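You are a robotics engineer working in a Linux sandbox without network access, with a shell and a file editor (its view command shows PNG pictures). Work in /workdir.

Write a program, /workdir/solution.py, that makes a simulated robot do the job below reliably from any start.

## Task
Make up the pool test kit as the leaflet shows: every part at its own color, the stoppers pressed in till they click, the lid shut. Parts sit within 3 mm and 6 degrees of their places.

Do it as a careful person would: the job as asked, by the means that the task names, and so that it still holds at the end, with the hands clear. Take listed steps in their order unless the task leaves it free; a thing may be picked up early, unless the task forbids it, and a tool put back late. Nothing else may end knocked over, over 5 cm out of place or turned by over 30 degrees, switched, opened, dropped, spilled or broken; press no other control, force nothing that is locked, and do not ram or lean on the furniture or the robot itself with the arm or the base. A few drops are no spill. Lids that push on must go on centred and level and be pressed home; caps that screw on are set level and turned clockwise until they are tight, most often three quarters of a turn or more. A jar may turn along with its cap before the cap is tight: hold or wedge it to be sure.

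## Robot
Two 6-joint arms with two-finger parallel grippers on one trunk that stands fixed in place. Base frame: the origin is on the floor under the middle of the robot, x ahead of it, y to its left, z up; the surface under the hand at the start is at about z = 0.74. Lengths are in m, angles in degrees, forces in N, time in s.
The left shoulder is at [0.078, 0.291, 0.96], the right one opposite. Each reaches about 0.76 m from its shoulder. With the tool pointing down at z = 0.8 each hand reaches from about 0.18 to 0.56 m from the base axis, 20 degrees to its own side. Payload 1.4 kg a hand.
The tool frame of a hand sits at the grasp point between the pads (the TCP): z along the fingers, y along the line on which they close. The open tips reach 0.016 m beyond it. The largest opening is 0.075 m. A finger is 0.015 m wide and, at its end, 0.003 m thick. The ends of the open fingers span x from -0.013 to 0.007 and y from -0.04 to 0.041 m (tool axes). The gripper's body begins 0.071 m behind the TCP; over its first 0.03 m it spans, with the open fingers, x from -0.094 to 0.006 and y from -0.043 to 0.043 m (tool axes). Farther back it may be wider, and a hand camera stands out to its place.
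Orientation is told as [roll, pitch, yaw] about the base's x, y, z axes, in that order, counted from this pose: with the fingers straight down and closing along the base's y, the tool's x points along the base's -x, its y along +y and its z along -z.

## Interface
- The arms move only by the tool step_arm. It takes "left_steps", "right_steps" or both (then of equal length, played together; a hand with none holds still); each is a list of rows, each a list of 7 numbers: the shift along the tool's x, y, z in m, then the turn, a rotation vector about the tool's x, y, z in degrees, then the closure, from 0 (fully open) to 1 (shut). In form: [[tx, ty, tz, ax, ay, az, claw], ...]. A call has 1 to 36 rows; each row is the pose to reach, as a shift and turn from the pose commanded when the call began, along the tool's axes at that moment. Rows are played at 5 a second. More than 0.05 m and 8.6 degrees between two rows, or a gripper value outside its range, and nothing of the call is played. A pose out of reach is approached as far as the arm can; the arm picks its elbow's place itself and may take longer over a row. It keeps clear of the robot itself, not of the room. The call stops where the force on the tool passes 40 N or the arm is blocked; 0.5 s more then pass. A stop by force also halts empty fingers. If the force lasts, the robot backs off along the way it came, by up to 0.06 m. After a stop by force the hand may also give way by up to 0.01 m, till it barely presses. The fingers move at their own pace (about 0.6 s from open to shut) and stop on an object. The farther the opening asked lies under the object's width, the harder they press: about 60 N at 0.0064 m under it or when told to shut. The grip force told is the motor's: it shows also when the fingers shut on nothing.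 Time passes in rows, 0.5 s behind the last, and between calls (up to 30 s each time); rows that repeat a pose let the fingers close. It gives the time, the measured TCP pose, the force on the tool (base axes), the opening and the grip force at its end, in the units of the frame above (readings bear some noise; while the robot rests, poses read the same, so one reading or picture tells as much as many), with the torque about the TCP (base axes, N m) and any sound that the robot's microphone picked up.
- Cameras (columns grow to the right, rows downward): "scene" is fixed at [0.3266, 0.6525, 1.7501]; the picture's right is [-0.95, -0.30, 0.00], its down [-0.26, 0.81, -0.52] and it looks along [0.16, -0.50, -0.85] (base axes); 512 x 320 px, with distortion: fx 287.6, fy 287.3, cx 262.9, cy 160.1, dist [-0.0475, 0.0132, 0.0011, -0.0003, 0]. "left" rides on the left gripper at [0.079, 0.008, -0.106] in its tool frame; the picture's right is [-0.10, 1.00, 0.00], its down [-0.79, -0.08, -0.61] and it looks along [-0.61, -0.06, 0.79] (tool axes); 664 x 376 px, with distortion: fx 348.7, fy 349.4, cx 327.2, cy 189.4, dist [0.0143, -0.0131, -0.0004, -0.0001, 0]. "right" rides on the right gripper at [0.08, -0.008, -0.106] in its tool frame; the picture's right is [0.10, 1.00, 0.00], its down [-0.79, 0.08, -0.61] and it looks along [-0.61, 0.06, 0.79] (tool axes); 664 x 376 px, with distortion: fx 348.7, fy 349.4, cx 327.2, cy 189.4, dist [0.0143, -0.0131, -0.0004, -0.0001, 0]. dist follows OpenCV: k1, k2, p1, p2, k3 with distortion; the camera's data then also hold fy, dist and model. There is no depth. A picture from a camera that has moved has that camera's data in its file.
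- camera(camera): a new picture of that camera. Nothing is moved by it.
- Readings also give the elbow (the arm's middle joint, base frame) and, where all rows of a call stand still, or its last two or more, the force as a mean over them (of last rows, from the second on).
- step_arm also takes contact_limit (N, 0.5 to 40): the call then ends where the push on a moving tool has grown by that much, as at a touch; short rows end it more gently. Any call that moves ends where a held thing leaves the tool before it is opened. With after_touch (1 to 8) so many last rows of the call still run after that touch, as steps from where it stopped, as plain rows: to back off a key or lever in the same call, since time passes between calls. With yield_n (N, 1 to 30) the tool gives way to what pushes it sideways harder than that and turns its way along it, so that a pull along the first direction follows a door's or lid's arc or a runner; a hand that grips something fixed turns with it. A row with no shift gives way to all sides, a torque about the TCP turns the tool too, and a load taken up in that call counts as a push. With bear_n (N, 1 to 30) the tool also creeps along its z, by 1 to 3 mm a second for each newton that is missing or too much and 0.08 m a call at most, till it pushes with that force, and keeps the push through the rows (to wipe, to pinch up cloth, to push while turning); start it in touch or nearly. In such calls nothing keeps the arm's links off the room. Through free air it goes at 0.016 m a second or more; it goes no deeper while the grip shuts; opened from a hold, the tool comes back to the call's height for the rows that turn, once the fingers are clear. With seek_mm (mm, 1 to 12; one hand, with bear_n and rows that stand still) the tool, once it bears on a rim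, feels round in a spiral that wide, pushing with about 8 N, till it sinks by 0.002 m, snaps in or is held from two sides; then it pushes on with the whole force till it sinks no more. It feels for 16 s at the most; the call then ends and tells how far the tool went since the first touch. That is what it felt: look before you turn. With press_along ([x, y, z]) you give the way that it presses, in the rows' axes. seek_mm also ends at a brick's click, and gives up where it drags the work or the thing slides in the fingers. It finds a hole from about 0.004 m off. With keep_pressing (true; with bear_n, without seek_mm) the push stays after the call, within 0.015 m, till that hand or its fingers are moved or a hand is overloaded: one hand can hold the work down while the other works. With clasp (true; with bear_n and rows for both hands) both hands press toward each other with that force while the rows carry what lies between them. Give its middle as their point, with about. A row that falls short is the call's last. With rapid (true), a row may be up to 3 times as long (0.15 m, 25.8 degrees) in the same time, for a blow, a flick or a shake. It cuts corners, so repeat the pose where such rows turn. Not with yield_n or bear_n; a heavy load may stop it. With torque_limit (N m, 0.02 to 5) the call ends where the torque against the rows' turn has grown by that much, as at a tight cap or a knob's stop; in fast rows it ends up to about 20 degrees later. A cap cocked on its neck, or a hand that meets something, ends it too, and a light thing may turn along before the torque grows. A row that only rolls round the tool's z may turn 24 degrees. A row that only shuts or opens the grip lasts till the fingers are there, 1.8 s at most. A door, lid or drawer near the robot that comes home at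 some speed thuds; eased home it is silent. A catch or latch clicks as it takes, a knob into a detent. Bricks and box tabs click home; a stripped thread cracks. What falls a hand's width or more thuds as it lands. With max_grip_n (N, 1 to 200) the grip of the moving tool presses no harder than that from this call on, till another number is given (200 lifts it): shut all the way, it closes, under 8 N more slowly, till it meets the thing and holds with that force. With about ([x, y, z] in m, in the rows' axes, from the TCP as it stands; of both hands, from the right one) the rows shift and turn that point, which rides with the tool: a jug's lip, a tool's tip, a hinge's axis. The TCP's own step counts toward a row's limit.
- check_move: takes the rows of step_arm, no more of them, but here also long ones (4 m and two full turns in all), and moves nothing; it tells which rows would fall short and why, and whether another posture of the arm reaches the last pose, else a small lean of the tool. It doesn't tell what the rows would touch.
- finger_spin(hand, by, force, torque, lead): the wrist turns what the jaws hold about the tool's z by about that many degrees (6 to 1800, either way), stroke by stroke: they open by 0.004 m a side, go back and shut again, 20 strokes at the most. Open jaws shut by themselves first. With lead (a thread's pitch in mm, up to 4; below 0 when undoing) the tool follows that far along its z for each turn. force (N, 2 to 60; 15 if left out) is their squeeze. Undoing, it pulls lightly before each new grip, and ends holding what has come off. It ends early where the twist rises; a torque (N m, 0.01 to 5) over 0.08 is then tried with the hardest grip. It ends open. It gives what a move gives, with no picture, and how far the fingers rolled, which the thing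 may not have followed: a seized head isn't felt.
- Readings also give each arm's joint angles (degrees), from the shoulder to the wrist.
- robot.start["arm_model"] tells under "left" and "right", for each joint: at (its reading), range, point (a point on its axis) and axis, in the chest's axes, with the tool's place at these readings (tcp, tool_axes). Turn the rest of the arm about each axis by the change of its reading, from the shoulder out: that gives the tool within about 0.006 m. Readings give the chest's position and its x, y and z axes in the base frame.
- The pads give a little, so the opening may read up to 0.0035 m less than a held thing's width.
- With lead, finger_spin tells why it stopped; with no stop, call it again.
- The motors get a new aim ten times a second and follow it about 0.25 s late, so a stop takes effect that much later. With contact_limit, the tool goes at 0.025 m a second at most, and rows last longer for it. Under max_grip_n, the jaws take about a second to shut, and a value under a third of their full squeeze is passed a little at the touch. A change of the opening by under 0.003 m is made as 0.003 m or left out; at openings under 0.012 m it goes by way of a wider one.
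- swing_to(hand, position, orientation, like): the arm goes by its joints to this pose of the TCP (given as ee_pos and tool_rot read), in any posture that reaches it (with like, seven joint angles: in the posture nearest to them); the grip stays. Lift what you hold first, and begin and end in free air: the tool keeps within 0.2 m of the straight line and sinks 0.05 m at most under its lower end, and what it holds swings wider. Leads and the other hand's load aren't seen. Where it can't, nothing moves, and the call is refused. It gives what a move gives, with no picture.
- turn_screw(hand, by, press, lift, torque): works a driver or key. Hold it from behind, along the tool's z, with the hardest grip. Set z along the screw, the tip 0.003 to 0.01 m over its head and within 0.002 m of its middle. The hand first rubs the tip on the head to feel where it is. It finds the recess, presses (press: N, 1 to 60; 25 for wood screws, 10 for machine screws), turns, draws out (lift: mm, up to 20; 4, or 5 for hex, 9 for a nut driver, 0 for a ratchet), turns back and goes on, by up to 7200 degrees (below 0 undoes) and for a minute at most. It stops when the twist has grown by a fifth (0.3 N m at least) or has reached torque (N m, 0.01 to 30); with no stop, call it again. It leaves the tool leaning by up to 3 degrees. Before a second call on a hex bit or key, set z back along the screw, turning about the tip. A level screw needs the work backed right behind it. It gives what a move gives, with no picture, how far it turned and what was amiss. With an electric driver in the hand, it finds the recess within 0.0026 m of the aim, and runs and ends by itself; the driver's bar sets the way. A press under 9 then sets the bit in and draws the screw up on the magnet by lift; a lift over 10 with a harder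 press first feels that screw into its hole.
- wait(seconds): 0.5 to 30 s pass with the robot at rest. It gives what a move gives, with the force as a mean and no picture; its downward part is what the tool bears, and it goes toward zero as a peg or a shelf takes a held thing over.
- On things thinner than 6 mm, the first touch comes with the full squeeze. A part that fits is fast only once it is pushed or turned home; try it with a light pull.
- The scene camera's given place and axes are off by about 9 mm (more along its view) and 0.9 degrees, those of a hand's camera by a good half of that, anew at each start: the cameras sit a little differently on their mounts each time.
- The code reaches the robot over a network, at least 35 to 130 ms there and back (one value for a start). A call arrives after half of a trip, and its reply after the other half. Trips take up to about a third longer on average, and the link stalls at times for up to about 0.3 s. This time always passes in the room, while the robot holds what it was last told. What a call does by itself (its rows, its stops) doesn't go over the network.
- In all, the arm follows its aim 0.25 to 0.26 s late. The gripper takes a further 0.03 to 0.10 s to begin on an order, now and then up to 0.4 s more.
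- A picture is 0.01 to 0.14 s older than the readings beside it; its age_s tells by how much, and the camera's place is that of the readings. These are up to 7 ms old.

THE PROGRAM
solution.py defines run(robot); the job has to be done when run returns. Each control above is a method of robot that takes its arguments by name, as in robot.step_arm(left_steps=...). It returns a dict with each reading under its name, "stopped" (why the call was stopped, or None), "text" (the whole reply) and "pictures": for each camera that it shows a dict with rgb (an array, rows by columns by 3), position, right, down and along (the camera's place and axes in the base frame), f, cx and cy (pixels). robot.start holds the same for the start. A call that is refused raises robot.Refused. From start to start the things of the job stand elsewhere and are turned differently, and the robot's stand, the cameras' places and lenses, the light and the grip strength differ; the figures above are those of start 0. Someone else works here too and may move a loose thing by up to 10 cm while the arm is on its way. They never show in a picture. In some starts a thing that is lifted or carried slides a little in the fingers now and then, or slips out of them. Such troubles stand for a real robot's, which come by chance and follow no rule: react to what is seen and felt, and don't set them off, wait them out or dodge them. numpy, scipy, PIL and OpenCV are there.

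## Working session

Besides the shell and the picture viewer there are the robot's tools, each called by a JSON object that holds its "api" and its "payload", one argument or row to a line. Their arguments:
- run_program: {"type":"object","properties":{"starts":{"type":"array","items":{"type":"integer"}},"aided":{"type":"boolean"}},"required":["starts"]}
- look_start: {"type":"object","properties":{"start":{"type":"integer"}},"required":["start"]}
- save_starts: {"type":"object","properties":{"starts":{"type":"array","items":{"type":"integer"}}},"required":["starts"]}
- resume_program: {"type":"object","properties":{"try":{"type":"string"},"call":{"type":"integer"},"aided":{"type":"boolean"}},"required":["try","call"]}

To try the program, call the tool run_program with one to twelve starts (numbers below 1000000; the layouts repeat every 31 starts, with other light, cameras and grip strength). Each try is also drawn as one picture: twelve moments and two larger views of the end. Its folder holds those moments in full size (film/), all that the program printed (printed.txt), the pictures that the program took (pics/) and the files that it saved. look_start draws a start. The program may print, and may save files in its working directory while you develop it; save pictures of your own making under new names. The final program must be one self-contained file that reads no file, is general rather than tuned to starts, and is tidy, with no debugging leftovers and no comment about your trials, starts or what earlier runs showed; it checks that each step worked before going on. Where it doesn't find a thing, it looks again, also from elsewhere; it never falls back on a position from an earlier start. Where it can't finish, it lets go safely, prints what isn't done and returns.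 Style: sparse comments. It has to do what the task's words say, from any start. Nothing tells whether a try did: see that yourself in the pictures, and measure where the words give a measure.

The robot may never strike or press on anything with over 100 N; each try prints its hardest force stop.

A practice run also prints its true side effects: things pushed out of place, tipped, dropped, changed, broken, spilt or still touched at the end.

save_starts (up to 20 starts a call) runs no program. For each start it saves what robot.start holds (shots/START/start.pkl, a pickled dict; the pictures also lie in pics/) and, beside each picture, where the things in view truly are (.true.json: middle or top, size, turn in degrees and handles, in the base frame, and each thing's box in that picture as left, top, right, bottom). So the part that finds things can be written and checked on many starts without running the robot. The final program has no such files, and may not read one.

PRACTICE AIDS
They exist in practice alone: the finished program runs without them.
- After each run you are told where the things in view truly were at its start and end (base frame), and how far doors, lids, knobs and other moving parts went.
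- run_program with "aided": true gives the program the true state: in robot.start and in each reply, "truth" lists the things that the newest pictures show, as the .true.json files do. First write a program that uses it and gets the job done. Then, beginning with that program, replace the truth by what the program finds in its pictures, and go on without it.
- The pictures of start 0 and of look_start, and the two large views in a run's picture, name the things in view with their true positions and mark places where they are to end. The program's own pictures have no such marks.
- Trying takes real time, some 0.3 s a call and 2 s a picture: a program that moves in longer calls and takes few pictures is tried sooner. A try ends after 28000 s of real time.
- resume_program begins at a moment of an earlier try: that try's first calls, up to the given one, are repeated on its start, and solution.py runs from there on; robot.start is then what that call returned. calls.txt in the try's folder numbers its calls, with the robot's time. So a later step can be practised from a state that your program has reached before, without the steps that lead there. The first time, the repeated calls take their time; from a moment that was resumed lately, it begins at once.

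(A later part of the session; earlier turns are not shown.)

```bash
cd /workdir && cat src/e_space.py src/f_arm.py src/g_survey.py
```

```text
# ---------------------------------------------------------------- keeping clear of things

THINGS_TOP = 0.105


def table_solid(height=0.0):
    return solid(shift(z=TABLE), (0.1, -2, -0.2), (2, 2, height))


ROBOT_SOLIDS = [solid(np.eye(4), (-0.3, -0.44, 0.85), (0.15, 0.44, 0.905))] + [
    solid(shift(*shoulder(side)), (-0.05, -0.05, -0.06), (0.06, 0.05, 0.045), True) for side in (1, -1)]
LINK_RADIUS = 0.035


def link_points(arm, joints):
    """Points along the forearm and the wrist."""
    places = apply(arm.base, forward(arm.side, arm.true_joints(joints))[1])
    shares = np.array([[0, 1, 0, 0], [0, 0.6, 0.4, 0], [0, 0.4, 0.6, 0], [0, 0.2, 0.8, 0], [0, 0, 1, 0],
                       [0, 0, 0.5, 0.5], [0, 0, 0, 1]])
    return shares @ places


def arm_solids(arm, joints):
    hand = apply(arm.tool(joints), np.array([[0, 0, -0.01], [-0.044, 0, -0.07], [0.07, 0, -0.11]]))
    return [solid(shift(*point), [-0.05] * 3, [0.05] * 3, True) for point in [*link_points(arm, joints), *hand]]


def room_for(arm, joints, spheres, solids):
    """The least gap that the arm and the spheres on its tool leave, for each row of joint readings."""
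    tools = arm.tool(joints)
    points = np.concatenate([apply(tools, spheres[:, :3]), link_points(arm, joints)], -2)
    radii = np.r_[spheres[:, 3], [LINK_RADIUS] * 7]
    return clearance(points, radii, solids)


def travel(start, end):
    return np.linalg.norm((end - start) * [1, 1, 0.8, 0.5, 0.5, 0.3], axis=-1)


def strain(joints):
    """A cost for postures in which the arm is hard to steer."""
    margin = np.degrees(joint_margin(joints))
    stretch = np.nan_to_num(-np.degrees(joints[..., 2]))
    return np.where(margin > 2, np.maximum(0, 8 - margin) / 4 + (np.maximum(0, stretch - 30) / 15) ** 2, np.inf)


def tucked(arm, heading, radius=0.22, height=1.02, tilt=rad(10)):
    place = shoulder(arm.side) + [radius * np.cos(heading), radius * np.sin(heading), height - 0.96]
    return arm.joints_for(pose(tool_axes(heading, tilt), place))


def home(arm):
    return tucked(arm, rad(25) * arm.side)


def route(arm, goal, spheres, solids):
    """Waypoints that take the arm to `goal` with room to spare."""
    def stopovers(joints):
        tool = arm.tool(joints)
        inward = -np.array([np.cos(joints[0]), np.sin(joints[0]), 0])
        moved = [shift(*(back * inward + rise * UP)) @ tool
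                 for back in (0, 0.05, 0.13) for rise in (0, 0.04, 0.1, 0.17) if back or rise]
        others = [*arm.joints_for(np.array(moved)), tucked(arm, joints[0]), tucked(arm, joints[0], 0.26, 1.1)]
        return [joints] + [q for q in others if joint_margin(q) > 0]

    legs = {}

    def is_free(start, end):
        key = start.tobytes() + end.tobytes()
        if key not in legs:
            path = np.linspace(start, end, 3 + int(travel(start, end) / 0.06))
            gaps = room_for(arm, path, spheres, solids)
            needed = np.minimum(ends[0] + 0.04 * travel(arm.joints, path), ends[1] + 0.04 * travel(path, goal))
            legs[key] = np.all(gaps > np.minimum(needed - 0.002, 0.018))
        return legs[key]

    ends = room_for(arm, np.array([arm.joints, goal]), spheres, solids)
    ways = [(arm.joints, a, b, goal) for a in stopovers(arm.joints) for b in stopovers(goal)]
    for way in sorted(ways, key=lambda way: sum(map(travel, way, way[1:]))):
        if is_free(*way[:2]) and is_free(*way[2:]) and is_free(*way[1:3]):
            return [end for start, end in zip(way, way[1:]) if end is not start]
    raise Trouble('no free way for the arm')


# ---------------------------------------------------------------- the arms

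# The error model's terms and how large they may be: the stand's height and lean and the joints' sag,
# shared by both arms; then for each arm its joints' zeros, its camera's mount and its own mount.
SAG = rad([0.03, 0.08, 0.37, 1.15])
SHARED_SPREAD = np.r_[0.01, rad([1, 1, 0.03, 0.1, 0.15, 0.3])]
ARM_SPREAD = np.r_[[rad(2)] * 6, [0.006] * 3, [rad(0.6)] * 3, [0.001] * 3, [rad(0.1)] * 3]
JOINT_PLAY = rad([0.12, 0.04, 0.04, 0.05, 0.08, 0.08])
CHANCE_MISS = np.r_[[0.002] * 3, [rad(0.3)] * 3]


def in_steps(poses, stride):
    """Short steps along the straight lines through the poses, with a rest at the end."""
    steps = []
    for start, end in zip(poses, poses[1:]):
        change = six_of(inv(start) @ end)
        count = int(max(np.linalg.norm(change[:3]) / stride, np.linalg.norm(change[3:]) / rad(4))) + 1
        steps += [start @ step(change * (k + 1) / count) for k in range(count)]
    return steps + steps[-1:]


class Arm:
    def __init__(self, robot, name):
        self.robot, self.name = robot, name
        self.side = 1 if name == 'left' else -1
        self.read(robot.start)
        data = robot.start['pictures'][name]
        axes = Rotation.from_matrix(np.c_[data['right'], data['down'], data['along']]).as_matrix()
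        self.given_lens = inv(forward(self.side, self.joints)[0]) @ pose(axes, data['position'])
        self.set_errors(np.zeros(len(SHARED_SPREAD)), np.zeros(len(ARM_SPREAD)))
        self.claw, self.aim = 1 - self.gap / WIDEST, self.reading()
        self.balance = np.ones(3, np.float32)
        self.load, self.way_out, self.sounds = np.zeros((0, 4)), [], ''

    def set_errors(self, shared, own):
        chest, mount = shift(z=0.96), shift(*shoulder(self.side))
        self.base = chest @ step([0, 0, *shared[:3], 0]) @ inv(chest) @ mount @ step(own[12:]) @ inv(mount)
        self.sag = np.r_[0, SAG + shared[3:], 0]
        self.zeros = own[:6]
        self.lens = self.given_lens @ step(own[6:12])

    def read(self, reply):
        def value(key):
            return np.array(reply[f'{self.name}_{key}'], float)
        a = value('joint angles')
        told = rad([-self.side * a[0], a[1], a[3] - 90, a[4], self.side * (a[5] - 90), -self.side * a[6]])
        roll, pitch, yaw = rad(value('tool_rot'))
        solved = inverse(self.side, pose(tool_axes(yaw, -pitch, roll), value('ee_pos')))
        self.joints = (told + solved) / 2 if np.all(abs(solved - told) < rad(0.5)) else told
        self.gap, self.grip, self.force = float(value('finger_gap')), float(value('grip_force')), value('contact_force')
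        self.reply = reply

    def true_joints(self, joints):
        return joints + self.zeros + self.sag * gravity_torques(self.side, joints)

    def tool(self, joints=None):
        """Where the tool truly is at these readings."""
        return self.base @ forward(self.side, self.true_joints(self.joints if joints is None else joints))[0]

    def joints_for(self, tool):
        joints = inverse(self.side, inv(self.base) @ tool) - self.zeros
        return joints - self.sag * gravity_torques(self.side, joints)

    def reading(self):
        return forward(self.side, self.joints)[0]

    def spheres(self):
        """The hand and what it holds."""
        return np.r_[hand_spheres(round(max(self.gap, (1 - self.claw) * WIDEST), 3)), self.load]

    def send(self, aims, **options):
        """Commands these poses, which are told as the readings are, one a row."""
        for first in range(0, len(aims), 36):
            rows = [six_of(inv(self.aim) @ aim) for aim in aims[first:first + 36]]
            rows = [[*map(float, row[:3]), *map(float, np.degrees(row[3:])), float(self.claw)] for row in rows]
            self.read(self.robot.step_arm(**{f'{self.name}_steps': rows}, **options))
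            self.aim = self.reading() if self.reply['stopped'] else aims[first + len(rows) - 1]
            self.sounds += str(self.reply.get('heard') or '')
            if self.reply['stopped']:
                raise Trouble(f'the {self.name} arm was stopped: {self.reply["stopped"]}')

    def play(self, path, touching=False, **options):
        """Runs through joint readings. In free air, part of what is missed is made up for in the next move."""
        self.send(forward(self.side, np.array(path))[0], **options)
        if not touching:
            self.aim = self.reading() @ step(np.clip(0.6 * six_of(inv(self.reading()) @ self.aim), -CHANCE_MISS, CHANCE_MISS))

    def between(self, start, end, stride=0.04, swing=rad(7)):
        """Readings from start to end, the last steps shorter."""
        tools = forward(self.side, np.linspace(start, end, 9))[0]
        steps = [six_of(inv(a) @ b) for a, b in zip(tools, tools[1:])]
        count = 8 * max(max(np.linalg.norm(s[:3]) / stride, np.linalg.norm(s[3:]) / swing) for s in steps)
        if count <= 1:
            return [end]
        weights = np.r_[0.5, np.ones(int(np.ceil(count - 1))), 0.5]
        return list(start + (np.cumsum(weights) / weights.sum())[:, None] * (end - start))

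    def follow(self, waypoints, **options):
        path, last = [], self.joints
        for joints in waypoints:
            path += self.between(last, joints) + [joints]
            last = joints
        if path:
            self.play(path, **options)

    def glide(self, tools, stride=0.015, **options):
        """Goes through true tool poses in straight lines."""
        joints = self.joints_for(np.array(in_steps([self.tool(), *tools], stride)))
        if not np.isfinite(joints).all():
            raise Trouble(f'out of the {self.name} arm\'s reach')
        self.play(joints, **options)

    def miss(self, tool):
        return tool[:3, 3] - self.tool()[:3, 3]

    def settle(self, tool, tolerance, tries=3):
        """Corrects for what the joints' friction left of the last move."""
        for _ in range(tries):
            if np.linalg.norm(self.miss(tool) * [1, 1, 0.6]) > tolerance:
                self.glide([tool])

    def ease(self):
        """Ends a push by aiming at where the tool is."""
        self.send(in_steps([self.aim, self.reading()], 0.015))

    def set_gap(self, gap, **options):
        self.claw = float(np.clip(1 - gap / WIDEST, 0, 1))
        self.send([self.aim] * 2, **options)

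    def look(self):
        self.read(self.robot.wait(seconds=0.7))
        return Picture(self.robot.camera(camera=self.name)['pictures'][self.name], self)


def fit_fingers(pictures):
    """The tool's pose as its own camera sees it, with the information on it."""
    blend = copy.copy(pictures[0])
    blend.rgb = np.percentile([p.rgb for p in pictures], 75, axis=0).astype(np.uint8)
    outline = Outline()
    for sign in (1, -1):
        corners = [(FINGER_FRONT, sign * (blend.gap / 2 + thick), z) for z, thick in FINGER_SIDE]
        for start, end in zip(corners, corners[1:]):
            outline.line(start, end, (0, sign, 0), (0.7, 0.7, 0.7), 0.001)
        outline.add((FINGER_FRONT, sign * (blend.gap / 2 + 0.001), FINGER_TIP), (0, 1, 0), UP, (0.7, 0.7, 0.7))
    fit = Fit(blend, blend.tool, ARM_SPREAD[6:12], lambda _: outline.array(), known_step,
              np.zeros_like(blend.hand), (30, 15, 7, 3, 2, 1.5))
    return inv(blend.camera) @ fit.pose, fit


FINGER_SIDE = np.array([[14, 2.6], [0, 5.0], [-11, 7.0], [-44, 21.0]]) * MM
FINGER_TIP = 0.016


def calibrate(arms, sightings, case, fingers):
    """Fits the arms' errors and the case's pose to (picture, camera in the case, information) sightings."""
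    spread = np.r_[0.1, 0.1, 1, SHARED_SPREAD, ARM_SPREAD, ARM_SPREAD]
    edge = 3 + len(SHARED_SPREAD)

    def use(x):
        for arm, own in zip(arms, x[edge:].reshape(2, -1)):
            arm.set_errors(x[3:edge], own)
        return standing(case[0, 3] + x[0], case[1, 3] + x[1], yaw_of(case) + x[2])

    whiten = []
    for picture, camera, information in sightings:
        seen = play_covariance(picture, case) + inv(information)
        whiten.append(inv(np.linalg.cholesky(seen)))

    def misses(x):
        frame, rows = use(x), [x / spread]
        for arm in arms:
            mine = [k for k, sighting in enumerate(sightings) if sighting[0].arm is arm]
            if mine:
                cameras = arm.tool(np.array([sightings[k][0].joints for k in mine])) @ arm.lens
                rows += [whiten[k] @ six_of(inv(frame) @ camera @ inv(sightings[k][1]))
                         for k, camera in zip(mine, cameras)]
            if arm in fingers:
                rows.append(six_of(arm.lens @ fingers[arm])[:3] / 0.0005)
        return np.concatenate(rows)

    result = least_squares(misses, np.zeros(len(spread)), x_scale=spread, loss='soft_l1', f_scale=2.5, max_nfev=25)
    return use(result.x), result


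def play_covariance(picture, frame):
    """How the joints' play makes a thing at `frame` seem to move, in the thing's own axes."""
    arm = picture.arm
    tools = arm.tool(picture.joints + np.r_[np.zeros((1, 6)), np.diag(JOINT_PLAY)])
    moves = np.array([six_of(inv(frame) @ tool @ inv(tools[0]) @ frame) for tool in tools[1:]])
    return moves.T @ moves + np.diag(np.r_[[0.0004] * 3, [rad(0.03)] * 3] ** 2)


# ---------------------------------------------------------------- the bench and how to look at it

SURVEYED = np.array([(x, y, TABLE + 0.035) for x in np.arange(0.18, 0.83, 0.04) for y in np.arange(-0.58, 0.61, 0.04)])


class Bench:
    def __init__(self, robot):
        self.arms = [Arm(robot, name) for name in ('left', 'right')]
        self.case, self.lid, self.free_depth = None, LID_OPEN, 0.24
        self.pictures = []
        self.random = np.random.default_rng(1)

    def other(self, arm):
        return self.arms[arm is self.arms[0]]

    def leaflet_space(self):
        """The back of the table, where the leaflet stands."""
        return solid(self.case, (self.free_depth, -0.08, 0), (0.6, 0.7, 0.32))

    def fixed_solids(self, arm, other_parked=False):
        other = self.other(arm)
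        solids = ROBOT_SOLIDS + arm_solids(other, home(other) if other_parked else other.joints)
        if self.case is None:
            return solids + [solid(shift(z=TABLE), (0.38, -1, 0), (1, 1, 0.21))]
        return solids + case_solids(self.case) + lid_solids(self.case, self.lid) + [self.leaflet_space()]

    def move(self, arm, goal):
        """Goes to these readings, over the heads of the things on the table."""
        solids = self.fixed_solids(arm) + [table_solid(THINGS_TOP - 0.015)]
        arm.follow(route(arm, goal, arm.spheres(), solids))
        if np.linalg.norm(arm.miss(arm.tool(goal))) > 0.012:
            debug('missed', arm.miss(arm.tool(goal)) * 1e3, np.degrees(goal), extras(arm.reply))

    def park(self, arm):
        if travel(arm.joints, home(arm)) > 0.1:
            self.move(arm, home(arm))

    def look(self, arm):
        self.pictures.append(arm.look())
        return self.pictures[-1]

    def views(self, arm, target, nearest, farthest, count=700):
        """Joint readings and camera poses from which `target` shows in the free part of the picture."""
        def between(low, high):
            return self.random.uniform(low, high, count)
        offset = target - shoulder(arm.side)
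        axes = tool_axes(np.arctan2(offset[1], offset[0]) + between(-1.6, 1.6), between(-0.6, 0.9), between(-0.3, 0.3))
        sight = unit(np.c_[between(-0.25, 0.25), between(-0.3, -0.12), np.ones(count)]) @ arm.lens[:3, :3].T
        local = arm.lens[:3, 3] + between(nearest, farthest)[:, None] * sight
        joints = arm.joints_for(pose(axes, target - np.einsum('nij,nj->ni', axes, local)))
        joints = joints[(strain(joints) < 1) & (joint_margin(joints) > rad(5)) & (abs(arm.tool(joints)[:, 1, 3]) < 0.6)]
        solids = self.fixed_solids(arm, True) + [table_solid(THINGS_TOP)]
        joints = joints[room_for(arm, joints, hand_spheres(0.0), solids) > 0.025]
        return joints, arm.tool(joints) @ arm.lens

    def screens(self):
        """The big things that can stand in a camera's way."""
        x, y = CASE_HALF
        return [solid(lid_frame(self.case, self.lid), (-LID_LENGTH, -y, 0), (0, y, LID_DEPTH)), ROBOT_SOLIDS[0]]

    def in_sight(self, eyes, points):
        return unhidden(eyes[:, None], points, self.screens())

    def first_look(self):
        for arm in self.arms:
            arm.set_gap(0)
            self.park(arm)
        for x, y in itertools.product((0.42, 0.3, 0.55), (0.1, -0.1, 0.3, -0.3)):
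            arm, target = self.arms[y < 0], np.array([x, y, TABLE])
            joints, cameras = self.views(arm, target, 0.35, 0.45)
            if len(joints):
                self.park(self.other(arm))
                self.move(arm, joints[np.argmin(travel(arm.joints, joints))])
                fit = find_case(self.look(arm))
                if fit:
                    self.case = standing(*fit.pose[:2, 3], yaw_of(fit.pose))
                    return
        raise Stuck('the case was not found')

    def coverage(self, arm, cameras, points, sharp):
        """How well each point (columns) shows from each camera pose (rows) of this arm, its fingers shut."""
        sample_picture = next(p for p in self.pictures if p.arm is arm)
        local = apply(inv(cameras), points)
        shown = sample_picture.shows(sample_picture.project(local, np.eye(4)))
        return shown * self.in_sight(cameras[:, :3, 3], points) * np.minimum(sharp / np.linalg.norm(local, axis=-1), 1) ** 2

    def survey(self, points, pictures=(), sharp=0.42, most=12):
        """Takes pictures until every point has been seen well from two directions."""
        def directions(cameras):
            return unit(cameras[:, None, :3, 3] - points).astype(np.float32)

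        options = []
        for arm in self.arms:
            targets = points[self.random.permutation(len(points))[:12]]
            found = [self.views(arm, target, 0.6 * sharp, 0.5, 1800 // len(targets)) for target in targets]
            joints, cameras = (np.concatenate(column)[::2] for column in zip(*found))
            if len(joints):
                options.append([arm, joints, self.coverage(arm, cameras, points, sharp), directions(cameras)])
        need, plan = np.full(len(points), 2.0), []

        def note(quality, direction):
            need[:] = np.maximum(need - quality, 0)
            for option in options:
                novelty = np.minimum(np.linalg.norm(option[3] - direction, axis=-1) / 0.4, 1)
                option[2] = option[2] * (1 - quality * (1 - novelty))

        for picture in pictures:
            note(0.5 * self.coverage(picture.arm, picture.camera[None], points, sharp)[0], directions(picture.camera[None])[0])
        while options and len(plan) < most:
            gains = [(np.minimum(option[2], need) * need).sum(1) for option in options]
            k = np.argmax([gain.max() for gain in gains])
            if gains[k].max() < 0.02 * len(points):
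                break
            arm, joints, quality, direction = (options[k][0], *(column[gains[k].argmax()] for column in options[k][1:]))
            plan.append((arm, joints))
            note(quality, direction)
        debug('survey', len(plan), (need > 0.5).mean(), (need > 1.2).mean())
        return [picture for arm in self.arms for picture in self.tour(arm, [q for a, q in plan if a is arm])]

    def tour(self, arm, views):
        pictures = []
        if views:
            self.park(self.other(arm))
            arm.claw = 1.0
        while views:
            self.move(arm, views.pop(np.argmin(travel(arm.joints, np.array(views)))))
            pictures.append(self.look(arm))
        return pictures

    def calibrate(self):
        sightings, fingers = [], {}
        wells = apply(self.case, np.array([well_centre(name) for name in ('teal', 'red', 'yellow', 'pink')]))
        for arm in self.arms:
            joints, cameras = self.views(arm, wells.mean(0), 0.22, 0.42, 3000)
            offsets = cameras[:, :3, 3] - wells.mean(0)
            joints = joints[self.in_sight(cameras[:, :3, 3], wells).all(1) & (unit(offsets)[:, 2] > 0.62)]
            chosen = [joints[np.argmin(travel(joints, np.median(joints, 0)))]]
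            while len(chosen) < 8:
                chosen.append(joints[np.argmax(np.min([np.linalg.norm(joints - q, axis=1) for q in chosen], 0))])
            for picture in self.tour(arm, chosen):
                fit = find_case(picture)
                if fit:
                    sightings.append((picture, inv(fit.pose) @ picture.camera, fit.information))
            fingers[arm], fit = fit_fingers([p for p in self.pictures if p.arm is arm])
            debug(arm.name, len(joints), len(sightings), fit.hits)
        self.case, result = calibrate(self.arms, sightings, self.case, fingers)
        debug('cost', result.cost, len(result.fun))
        for picture in self.pictures:
            picture.locate()
        self.balance_colours()

    def balance_colours(self):
        plate = apply(self.case, np.array([(0.028, y, PLATE) for y in (-0.091, -0.043, 0.003, 0.049, 0.095)]))
        for arm in self.arms:
            seen = [(p, p.project(plate)) for p in self.pictures if p.arm is arm and unit(p.eye - plate[2])[2] > 0.55]
            colours = np.concatenate([sample(p.rgb, pixels)[p.shows(pixels)] for p, pixels in seen])
            arm.balance = (200 / np.median(colours, 0)).astype(np.float32)
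```

```bash
cd /workdir && cat src/h_plan.py; sed -n 1,300p src/i_job.py
```

```text
# ---------------------------------------------------------------- choosing grips

PAD = np.array([-0.002, 0.0, 0.006])
TILTS = np.arange(-50, 71, 5)
CARRY = THINGS_TOP + 0.005


class Grip:
    """A way to hold a part: the tool's pose in the part's frame."""

    def __init__(self, tool, width, cost=0.0):
        self.tool, self.width, self.cost = tool, width, cost


def grips_for(part, holds):
    grips = []
    for (yaw, point, width, cost), tilt in itertools.product(holds, TILTS):
        tool = pose(tool_axes(rad(yaw), rad(tilt)), point) @ shift(*-PAD)
        spheres = hand_spheres(width + 0.012)
        if clearance(apply(tool, spheres[:, :3]), spheres[:, 3], part.solids(np.eye(4))) > 0.002 * (width > 0) - 0.001:
            grips.append(Grip(tool, width, cost + max(0, 15 - tilt) / 15 + max(0, tilt - 30) / 20))
    return grips


def laden_ways(tools, bottom, depth):
    """Ways to leave with the part, as costs and world shifts: straight up, or also back."""
    rise = max(TABLE + CARRY - bottom, depth + 0.025, 0.04)
    free = max(depth + 0.01, 0.35 * rise)
    ways = [(0.0, [(0, 0), (0, 0.25 * rise), (0, 0.6 * rise), (0, rise)]),
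            (0.5, [(0, 0), (0, free), (0.015, 0.6 * free + 0.4 * rise), (0.04, rise)])]
    if not depth:
        ways += [(1.5, [(0, 0), (0.03, 0.007), (0.07, 0.012), (0.1, rise)])]
    back = np.cross(UP, tools[:, :3, 1])
    return [(cost, np.stack([b * back + u * UP for b, u in way], 1)) for cost, way in ways]


def empty_ways(tools):
    """Ways for the open hand to leave, ending where its camera sees the part well."""
    out, back = -tools[:, :3, 2], np.cross(UP, tools[:, :3, 1])
    spheres = hand_spheres(0.04)
    lowest = (apply(tools, spheres[:, :3])[..., 2] - spheres[:, 3]).min(1) + 0.085 * out[:, 2]
    rise = np.maximum(TABLE + CARRY - lowest, 0)[:, None]
    end = 0.085 * out + rise * (UP + 0.5 * back)
    return [(0.0, np.stack([0 * out, 0.025 * out, 0.055 * out, end], 1)),
            (0.5, np.stack([0 * out, 0 * out + 0.025 * UP, end * (0.3 + 0.6 * UP), end], 1))]


class Reach:
    """An arm's way to a grip: the tool's pose, the fingers' opening, and the shifts that lead away from it."""

    def __init__(self, cost=np.inf, tool=None, opening=0.0, empty=None, laden=None):
        self.cost, self.tool, self.opening, self.empty, self.laden = cost, tool, opening, empty, laden
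        self.drop, self.lid_lowered = 0.0, False


def cheapest(arm, tools, ways, gaps, solids, wanted):
    """For each tool pose the cost, the shifts and the opening of its best way out."""
    costs, chosen, openings = np.full(len(tools), np.inf), np.zeros((len(tools), 4, 3)), np.zeros(len(tools))
    for extra, shifts in ways:
        joints = arm.joints_for(pose(position=shifts) @ tools[:, None])
        effort = extra + 0.2 * strain(joints).max(1)
        for gap, penalty in gaps:
            keep = np.flatnonzero(effort + penalty < costs)
            if len(keep):
                room = room_for(arm, joints[keep], hand_spheres(round(gap, 3)), solids).min(1)
                cost = effort[keep] + penalty + np.where(room > 0.0005, 4 * np.maximum(0, 1 - room / wanted) ** 2, np.inf)
                better = keep[cost < costs[keep]]
                costs[keep] = np.minimum(cost, costs[keep])
                chosen[better], openings[better] = shifts[better], gap
    return costs, chosen, openings


def reaches(arm, part, frame, grips, solids, socket=(), depth=0.0, taking=True, skew=0.0):
    """The best Reach for each grip on the part at `frame`, where it is sunk `depth` deep in the `socket` solids.

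    With a skew the hand comes at an angle, and the shutting fingers turn the part on the table.
    """
    spins = np.array([standing(0, 0, a, 0) for a in (np.arange(0, 2 * np.pi, rad(10)) if part.round else [0])])
    owner = np.repeat(np.arange(len(grips)), len(spins))
    in_part = np.array([grip.tool for grip in grips])[owner]
    tools = frame @ np.tile(spins, (len(grips), 1, 1)) @ in_part
    tools[:, :3, :3] = turn(skew * UP) @ tools[:, :3, :3]
    widths = np.array([grip.width for grip in grips])[owner]
    joints = arm.joints_for(tools)
    costs = 0.6 * strain(joints) + 0.3 * abs(joints[:, 5])
    usable = np.flatnonzero(np.isfinite(costs) & (abs(tools[:, 2, 1]) < 0.25) & (tools[:, 2, 2] < -0.2))
    best, body = [Reach() for _ in grips], part.spheres()
    around = [*solids, *socket, table_solid()]
    wanted = 0.012 if taking else 0.006
    for width in set(widths[usable]):
        mine = usable[widths[usable] == width]
        mine = mine[room_for(arm, joints[mine], hand_spheres(round(width + 0.006, 3)), around) > 0.0005]
        if not len(mine):
            continue
        gaps = [(width + 0.024, 0), (width + 0.012, 1)] if taking else [(width + 0.01, 0), (width + 0.006, 0.5)]
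        coming, empty, openings = cheapest(arm, tools[mine], empty_ways(tools[mine]), [(0.074, 0)] if skew else gaps,
                                           around + part.solids(frame) * bool(skew), wanted)
        centres = apply(tools[mine] @ inv(in_part[mine]), body[:, :3])[:, None]
        ways = [(np.where(clearance(centres + shifts[:, int(not skew):, None], body[:, 3], solids).min(1) > 0.001,
                          cost, np.inf), shifts)
                for cost, shifts in laden_ways(tools[mine], (centres[..., 2] - body[:, 3]).min(), depth)]
        going, laden, _ = cheapest(arm, tools[mine], ways, [(width, 0)], around, wanted)
        for k, cost, *rest in zip(mine, costs[mine] + coming + going, openings, empty, laden):
            if cost < best[owner[k]].cost:
                best[owner[k]] = Reach(cost, tools[k], *rest)
    return best


def costs_of(options):
    return np.array([option.cost for option in options])


def better_of(first, second, extra, **marks):
    """Grip by grip the cheaper Reach, where those of `second` cost `extra` more and carry the marks."""
    for reach in second:
        vars(reach).update(marks, cost=reach.cost + extra)
    return [min(pair, key=lambda reach: reach.cost) for pair in zip(first, second)]


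def tab_tool(case, angle, tilt):
    """The tool's pose for pinching the lid's tab across its width, so that the tab can swivel in the fingers."""
    return pose(tool_axes(yaw_of(case), tilt), apply(lid_frame(case, angle), TAB_PINCH)) @ shift(z=-0.009)


def lid_path(arm, case, angles, solids):
    """Tool poses that lead the lid through as many of these angles as the arm can, and their cost."""
    tilts, totals, tools = rad(np.arange(10, 71, 5)), [], []
    for angle in angles:
        tools.append(tab_tool(case, angle, tilts))
        backs = (0, 0.02) if totals else (0, 0.03, 0.07)
        joints = arm.joints_for(np.array([tools[-1] @ shift(z=-back) for back in backs]))
        room = room_for(arm, np.nan_to_num(joints), hand_spheres(0.066), solids + lid_solids(case, angle)[:-1])
        cost = np.where(room > 0.002, strain(joints) + np.maximum(0, 1 - room / 0.012), np.inf).max(0)
        cost = cost + abs(tilts - rad(45))
        if totals:
            before = np.pad(totals[-1], 1, constant_values=np.inf)
            cost = cost + np.min([before[:-2] + 0.3, before[1:-1], before[2:] + 0.3], 0)
        if not np.isfinite(cost.min()):
            break
        totals.append(cost)
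    path, near = [], np.ones(len(tilts), bool)
    for total, choices in reversed(list(zip(totals, tools))):
        k = np.where(near, total, np.inf).argmin()
        path.insert(0, choices[k])
        near = abs(np.arange(len(tilts)) - k) <= 1
    return path, totals[-1].min() / len(totals) if totals else np.inf


# ---------------------------------------------------------------- finding the parts

SEARCH_ORDER = ('yellow', 'orange', 'red', 'purple', 'blue', 'green', 'pink', 'black', 'brown', 'rack', 'block',
                'tube', 'white', 'teal stopper', 'yellow stopper', 'red stopper')
SURE, LIKELY = 0.68, 0.5


class Scene(Bench):
    """Where the parts are."""

    def __init__(self, robot):
        super().__init__(robot)
        self.parts = make_parts()
        self.rack = Rack(self.parts)

    def things(self, *without):
        return [piece for part in (*self.parts.values(), self.rack)
                if part.pose is not None and not part.lost and part not in without for piece in part.solids(part.pose)]

    def base_of(self, part):
        return part.host.pose if part.host else self.case

    def seat_of(self, part):
        return self.base_of(part) @ part.seat

    def set_case(self, frame):
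        self.case = standing(*frame[:2, 3], yaw_of(frame))
        for part in self.parts.values():
            if part.placed:
                part.pose = self.seat_of(part)

    def note(self, thing, frame):
        thing.pose, thing.lost = frame, False
        if thing is self.rack:
            for part, place in self.rack.members.items():
                self.note(part, frame @ place)
        if frame[1, 3] > self.case[1, 3] - 0.12:
            self.free_depth = max(self.free_depth, apply(inv(self.case), frame[:3, 3])[0] + 0.055)

    def searcher(self, pictures, middle=None, radius=1.0):
        low, high = np.array([0.12, -0.66]), np.array([0.88, 0.66])
        if middle is not None:
            low, high = np.maximum(low, middle[:2] - radius), np.minimum(high, middle[:2] + radius)
        opaque = self.things(self.parts['block'], self.parts['tube'], self.rack, *self.rack.members)
        return Search(pictures, low, high, self.screens() + [case_box(self.case)] + opaque)

    def candidates(self, search, thing, lying=False):
        taken = self.things(thing) + [case_box(self.case)]
        found = search.find(thing, taken)
        if lying and thing is not self.rack:
            found += [(share - 0.05, frame) for share, frame in search.find(thing, taken, True)]
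        return sorted(found, key=lambda result: -result[0])

    def look_around(self, middle, radius, most):
        grid = np.linspace(-radius, radius, 7)
        points = np.array([(middle[0] + x, middle[1] + y, TABLE + 0.035) for x in grid for y in grid])
        return self.survey(points[clearance(points[:, None], 0.0, [case_box(self.case)]) > 0], sharp=0.28, most=most)

    def pin_down(self, thing, found, lying=False):
        """Takes the best candidate if it is beyond doubt, or else the one that a closer look bears out."""
        debug(' candidates', thing.name, [f'{s:.2f} {f[0,3]:.3f},{f[1,3]:.3f} {lean_of(f):.0f}' for s, f in found[:3]])
        if found and found[0][0] > SURE and all(
                share < found[0][0] - 0.12 or np.linalg.norm(frame[:3, 3] - found[0][1][:3, 3]) < 0.03
                for share, frame in found[1:]):
            self.note(thing, found[0][1])
            return
        closer = []
        for share, frame in found[:3]:
            if share > max(0.25, found[0][0] - 0.25) and not any(share > SURE for share, _ in closer):
                middle = apply(frame, thing.height / 2 * UP)
                pictures = self.look_around(middle, 0.02, 3)
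                if pictures:
                    closer += self.candidates(self.searcher(pictures, middle, 0.11), thing, lying)[:1]
        debug(' closer', [f'{s:.2f} {f[0,3]:.3f},{f[1,3]:.3f} {lean_of(f):.0f}' for s, f in closer])
        share, frame = max(closer + found[:1], key=lambda result: result[0], default=(0, None))
        if share > LIKELY:
            self.note(thing, frame)

    def find_parts(self):
        self.survey(SURVEYED, self.pictures)
        search = self.searcher(self.pictures[:])
        things = [self.parts.get(name, self.rack) for name in SEARCH_ORDER]
        for thing in things:
            self.pin_down(thing, self.candidates(search, thing))
            if not thing.lost and thing.name not in ('block', 'tube'):
                search.screens += thing.solids(thing.pose)
        for thing in things:
            if thing.lost:
                self.find_again(thing)

    def find_again(self, part):
        """Looks near where the part was last, then ever farther."""
        thing = self.rack if part in self.rack.members else part
        thing.lost, pictures = True, []
        for radius in (1.0, 1.0) if thing.pose is None else (0.12, 0.25, 1.0):
            if radius < 1:
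                middle = apply(thing.pose, thing.height / 2 * UP)
                pictures += self.look_around(middle, radius, 6)
                search = self.searcher(pictures, middle, radius + 0.1)
            else:
                pictures += self.survey(SURVEYED)
                search = self.searcher(pictures)
            self.pin_down(thing, self.candidates(search, thing, True), True)
            if not thing.lost:
                part.sought = True
                return
        raise Stuck(f'the {thing.name} was not found')

    def free_spots(self, room, count):
        """Well spread places among the parts' first places that are clear and handy."""
        cells = np.array([(x, y, TABLE + 0.015) for x in np.arange(0.2, 0.6, 0.02) for y in np.arange(-0.5, 0.5, 0.02)])
        inside = [cv2.pointPolygonTest(self.work_area, (float(x), float(y)), True) > room - 0.035 for x, y, _ in cells]
        reach = np.min([np.linalg.norm((cells - shoulder(arm.side))[:, :2], axis=1) for arm in self.arms], 0)
        shadow = solid(self.case, (-CASE_HALF[0], -CASE_HALF[1], 0), (0.5, CASE_HALF[1], RIM))
        clear = clearance(cells[:, None], room - 0.02, self.things() + [shadow]) > 0.02
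        cells = cells[inside & clear & (reach > 0.2) & (reach < 0.46)]
        spots = list(cells[np.argsort(np.linalg.norm(cells - self.case[:3, 3], axis=1))[:1]])
        while 0 < len(spots) < min(count, len(cells)):
            spots.append(cells[np.argmax(np.min([np.linalg.norm(cells - spot, axis=1) for spot in spots], 0))])
        return [shift(x, y, TABLE) for x, y, _ in spots]

    def mark_work_area(self):
        corners = apply(self.case, np.array([(x, y, 0) for x in (-0.1, 0.1) for y in (-0.16, 0.16)]))
        places = [part.pose[:3, 3] for part in self.parts.values()]
        self.work_area = cv2.convexHull(np.float32(np.r_[corners, places][:, :2]))


# ---------------------------------------------------------------- planning

EASY, RELAY_COST, LID_COST = 6.0, 4.0, 5.0
LID_ANGLES = rad(np.arange(110, -1, -5))
LOWERED_STEPS = 18


class Planner(Scene):
    def surroundings(self, arm, part, lid=LID_OPEN, other_joints=None):
        other = self.other(arm)
        return (self.things(part, part.host, self.rack) + ROBOT_SOLIDS + [self.leaflet_space()]
                + lid_solids(self.case, lid) + arm_solids(other, home(other) if other_joints is None else other_joints))

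    def socket(self, part):
        return case_solids(self.case) + (part.host.solids(part.host.pose) if part.host else [])

    def table_reaches(self, arm, part, frame, grips, solids, skew=0.0):
        solids, rack = solids + self.socket(part), self.rack.solids(self.rack.pose)
        if part in self.rack.members:
            return reaches(arm, part, frame, grips, solids, rack, self.rack.height)
        return reaches(arm, part, frame, grips, solids + rack, skew=skew)

    def pick_reaches(self, part, grips):
        """Each arm's Reach for each grip; where the open lid is in the way, the other arm holds it lowered."""
        def with_solids(arm, solids):
            found = self.table_reaches(arm, part, part.pose, grips, solids)
            for skew in part.skews if costs_of(found).min() > 2 and lean_of(part.pose) < 0.3 else ():
                found = better_of(found, self.table_reaches(arm, part, part.pose, grips, solids, rad(skew)),
                                  2 + abs(skew) / 12)
            return found

        found = [with_solids(arm, self.surroundings(arm, part)) for arm in self.arms]
        if min((costs_of(mine) + costs_of(grips)).min() for mine in found) > LID_COST:
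            for k, arm in enumerate(self.arms):
                other = self.other(arm)
                path, _ = self.way_for_lid(other, LID_ANGLES[:LOWERED_STEPS])
                if len(path) > LOWERED_STEPS / 2:
                    solids = self.surroundings(arm, part, LID_ANGLES[len(path) - 1], other.joints_for(path[-1]))
                    found[k] = better_of(found[k], with_solids(arm, solids), LID_COST, lid_lowered=True)
        return found[0] + found[1]

    def seat_reaches(self, arm, part, grips, wanted):
        solids = self.surroundings(arm, part) + self.rack.solids(self.rack.pose)
        found = np.array([Reach() for _ in grips])
        for drop, cost in part.drops:
            chosen = np.flatnonzero(wanted & (costs_of(found) > cost))
            if len(chosen):
                raised = reaches(arm, part, shift(z=drop) @ self.seat_of(part), [grips[k] for k in chosen], solids,
                                 self.socket(part), part.depth - drop, False)
                found[chosen] = better_of(found[chosen], raised, cost, drop=drop)
        return found

    def way_for_lid(self, arm, angles):
        other = self.other(arm)
        solids = self.things() + ROBOT_SOLIDS + wall_solids(self.case) + arm_solids(other, home(other)) + [table_solid()]
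        return lid_path(arm, self.case, angles, solids)

    def first_hop(self, part, grips, entry):
        """Chooses among all arms and grips, which cost `entry` to get, and where to bring the part with it.

        Where no grip suits the seat, the part is first stood on the table and gripped anew.
        Gives the choice's index, the Reach for letting go, and whether that is at the seat.
        """
        def at_seat(wanted):
            return [reach for arm, mine in zip(self.arms, wanted.reshape(2, -1))
                    for reach in self.seat_reaches(arm, part, grips, mine)]

        own, least = np.tile(costs_of(grips), 2), entry.min()
        stations = [at_seat(entry + own < least + EASY)]
        onward = costs_of(stations[0])[None]
        for lying in (False, True):
            if (entry + own + onward).min() > least + (30 if lying else EASY):
                if not lying:
                    stations = [at_seat(np.isfinite(own))]
                for spot in self.free_spots(max(part.half[0], lying * part.height / 2) + 0.035, 4 if lying else 7):
                    for stance in part.stances(30)[lying] if lying or part.stands else ():
                        stations.append([reach for arm in self.arms for reach in self.table_reaches(
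                            arm, part, spot @ stance, grips, self.surroundings(arm, part))])
                costs = onward = np.array([costs_of(station) for station in stations])
                rest = np.r_[0, np.full(len(costs) - 1, np.inf)]
                for _ in range(4):
                    onward = costs + rest[:, None]
                    rest[1:] = RELAY_COST + (costs[1:] + own + onward.min(0)).min(1)
        totals = entry + own + onward
        station, choice = np.unravel_index(totals.argmin(), totals.shape)
        debug(' plan', totals.min(), 'entry', entry[choice], 'own', own[choice], 'station', station, len(stations))
        if not np.isfinite(totals.min()):
            raise Stuck(f'no grip brings the {part.name} to its place')
        return choice, stations[station][choice], station == 0


# ---------------------------------------------------------------- the job

def spread_at(spread, frame):
    """The covariance, in the axes of `frame`, of a thing that rides with the origin, which has this spread."""
    moves = np.array([six_of(inv(frame) @ step(d) @ frame) for d in np.diag(spread) * 1e-3]) * 1e3
    return moves.T @ moves


def centred(part, grip, held):
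    """The part's pose in the tool once the fingers have shut on it."""
    if part.round:
        held = held @ standing(0, 0, -yaw_of(grip.tool @ held), 0)
    return step(six_of(held @ grip.tool) * [1, 0, 1, 0, 1, 0]) @ inv(grip.tool)


def shifted(tool, shifts):
    return [shift(*offset) @ tool for offset in shifts]


class Job(Planner):
    def __init__(self, robot):
        super().__init__(robot)
        self.grips = {part: grips_for(part, part.holds) for part in self.parts.values()}
        self.carrier = self.held = self.width = None
        self.lid_holder, self.lid_way = None, []

    # ---- seeing at close range

    def sight(self, picture, part, prior, solids):
        """The part near where it should be, or None."""
        lean = 0.04 if part in self.rack.members else 0.005
        world = np.r_[0.006, 0.006, 0.0015, lean, lean, 0.1]
        middle = shift(*apply(prior, part.height / 2 * UP * (lean_of(prior) > 0.5)))
        spread = spread_at(world, inv(middle) @ prior)
        fit = fit_part(picture, part, prior, spread, solids)
        draw('see', picture, [fit])
        debug(' seen', fit.share, fit.hits, six_of(inv(prior) @ fit.pose) * 1e3)
        return fit.pose @ standing(0, 0, -yaw_of(inv(prior) @ fit.pose) * part.round, 0), fit

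    def measure_held(self, picture, part):
        """Corrects the part's pose in the fingers, where it may have slid."""
        def fit_from(held, spread, ladders=WIDE_AND_NARROW):
            return fit_part(picture, part, picture.tool @ held, spread_at(spread, held), [], ladders, np.zeros_like(picture.hand))

        fit = fit_from(self.held, np.r_[0.002, 0.001, 0.002, rad([1, 2, 1])])
        debug(' held', fit.share, fit.hits, six_of(inv(picture.tool @ self.held) @ fit.pose) * 1e3)
        if fit.share < 0.6:
            down = -picture.tool[2, :3]
            others = [fit_from(shift(*slid * down) @ pose(turn([0, swing, 0])) @ self.held, np.r_[0.003, 0.001, 0.003, rad([1, 4, 1])],
                               WIDE_AND_NARROW[:1])
                      for slid in (0, 0.006, 0.012, 0.018) for swing in rad([0, 12, -12])]
            best = max(others, key=lambda other: other.hits)
            if best.hits > 1.3 * fit.hits + 4 and best.share > 0.45:
                fit = best
                debug(' slid', fit.share, fit.hits, six_of(inv(picture.tool @ self.held) @ fit.pose) * 1e3)
        if fit.share > 0.25:
            held = inv(picture.tool) @ fit.pose
            self.held = held @ standing(0, 0, -yaw_of(inv(self.held) @ held) * part.round, 0)
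        return fit

    def sight_base(self, picture, part, frame):
        """The pose of what takes the part, the case or its host, as this picture shows it."""
        in_view = part.solids(frame)
        rings = fit_case(picture, self.case, np.r_[[0.004] * 3, [0.01] * 3], in_view + self.things(part), WIDE_AND_NARROW)
        debug(' case', rings.share, rings.hits, six_of(inv(self.case) @ rings.pose) * 1e3)
        if rings.tried > 30 and rings.share < 0.5:
            self.find_case_again()
            raise Trouble('the case was not where it had been')
        change = six_of(inv(self.case) @ rings.pose)
        if rings.hits > 60 and (np.linalg.norm(change[:2]) > 0.004 or abs(change[5]) > rad(1)):
            self.set_case(rings.pose)
        if not part.host:
            draw('base', picture, [rings])
            return rings.pose
        prior = rings.pose @ part.host.seat
        host = fit_part(picture, part.host, prior, np.r_[0.001, 0.001, 0.0005, 0.015, 0.015, 0.001 if part.host.round else 0.01],
                        in_view + self.things(part, part.host) + case_solids(self.case))
        debug(' host', host.share, host.hits, six_of(inv(prior) @ host.pose) * 1e3)
        draw('base', picture, [rings, host])
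        return host.pose if host.share > 0.35 else prior

    def find_case_again(self):
```

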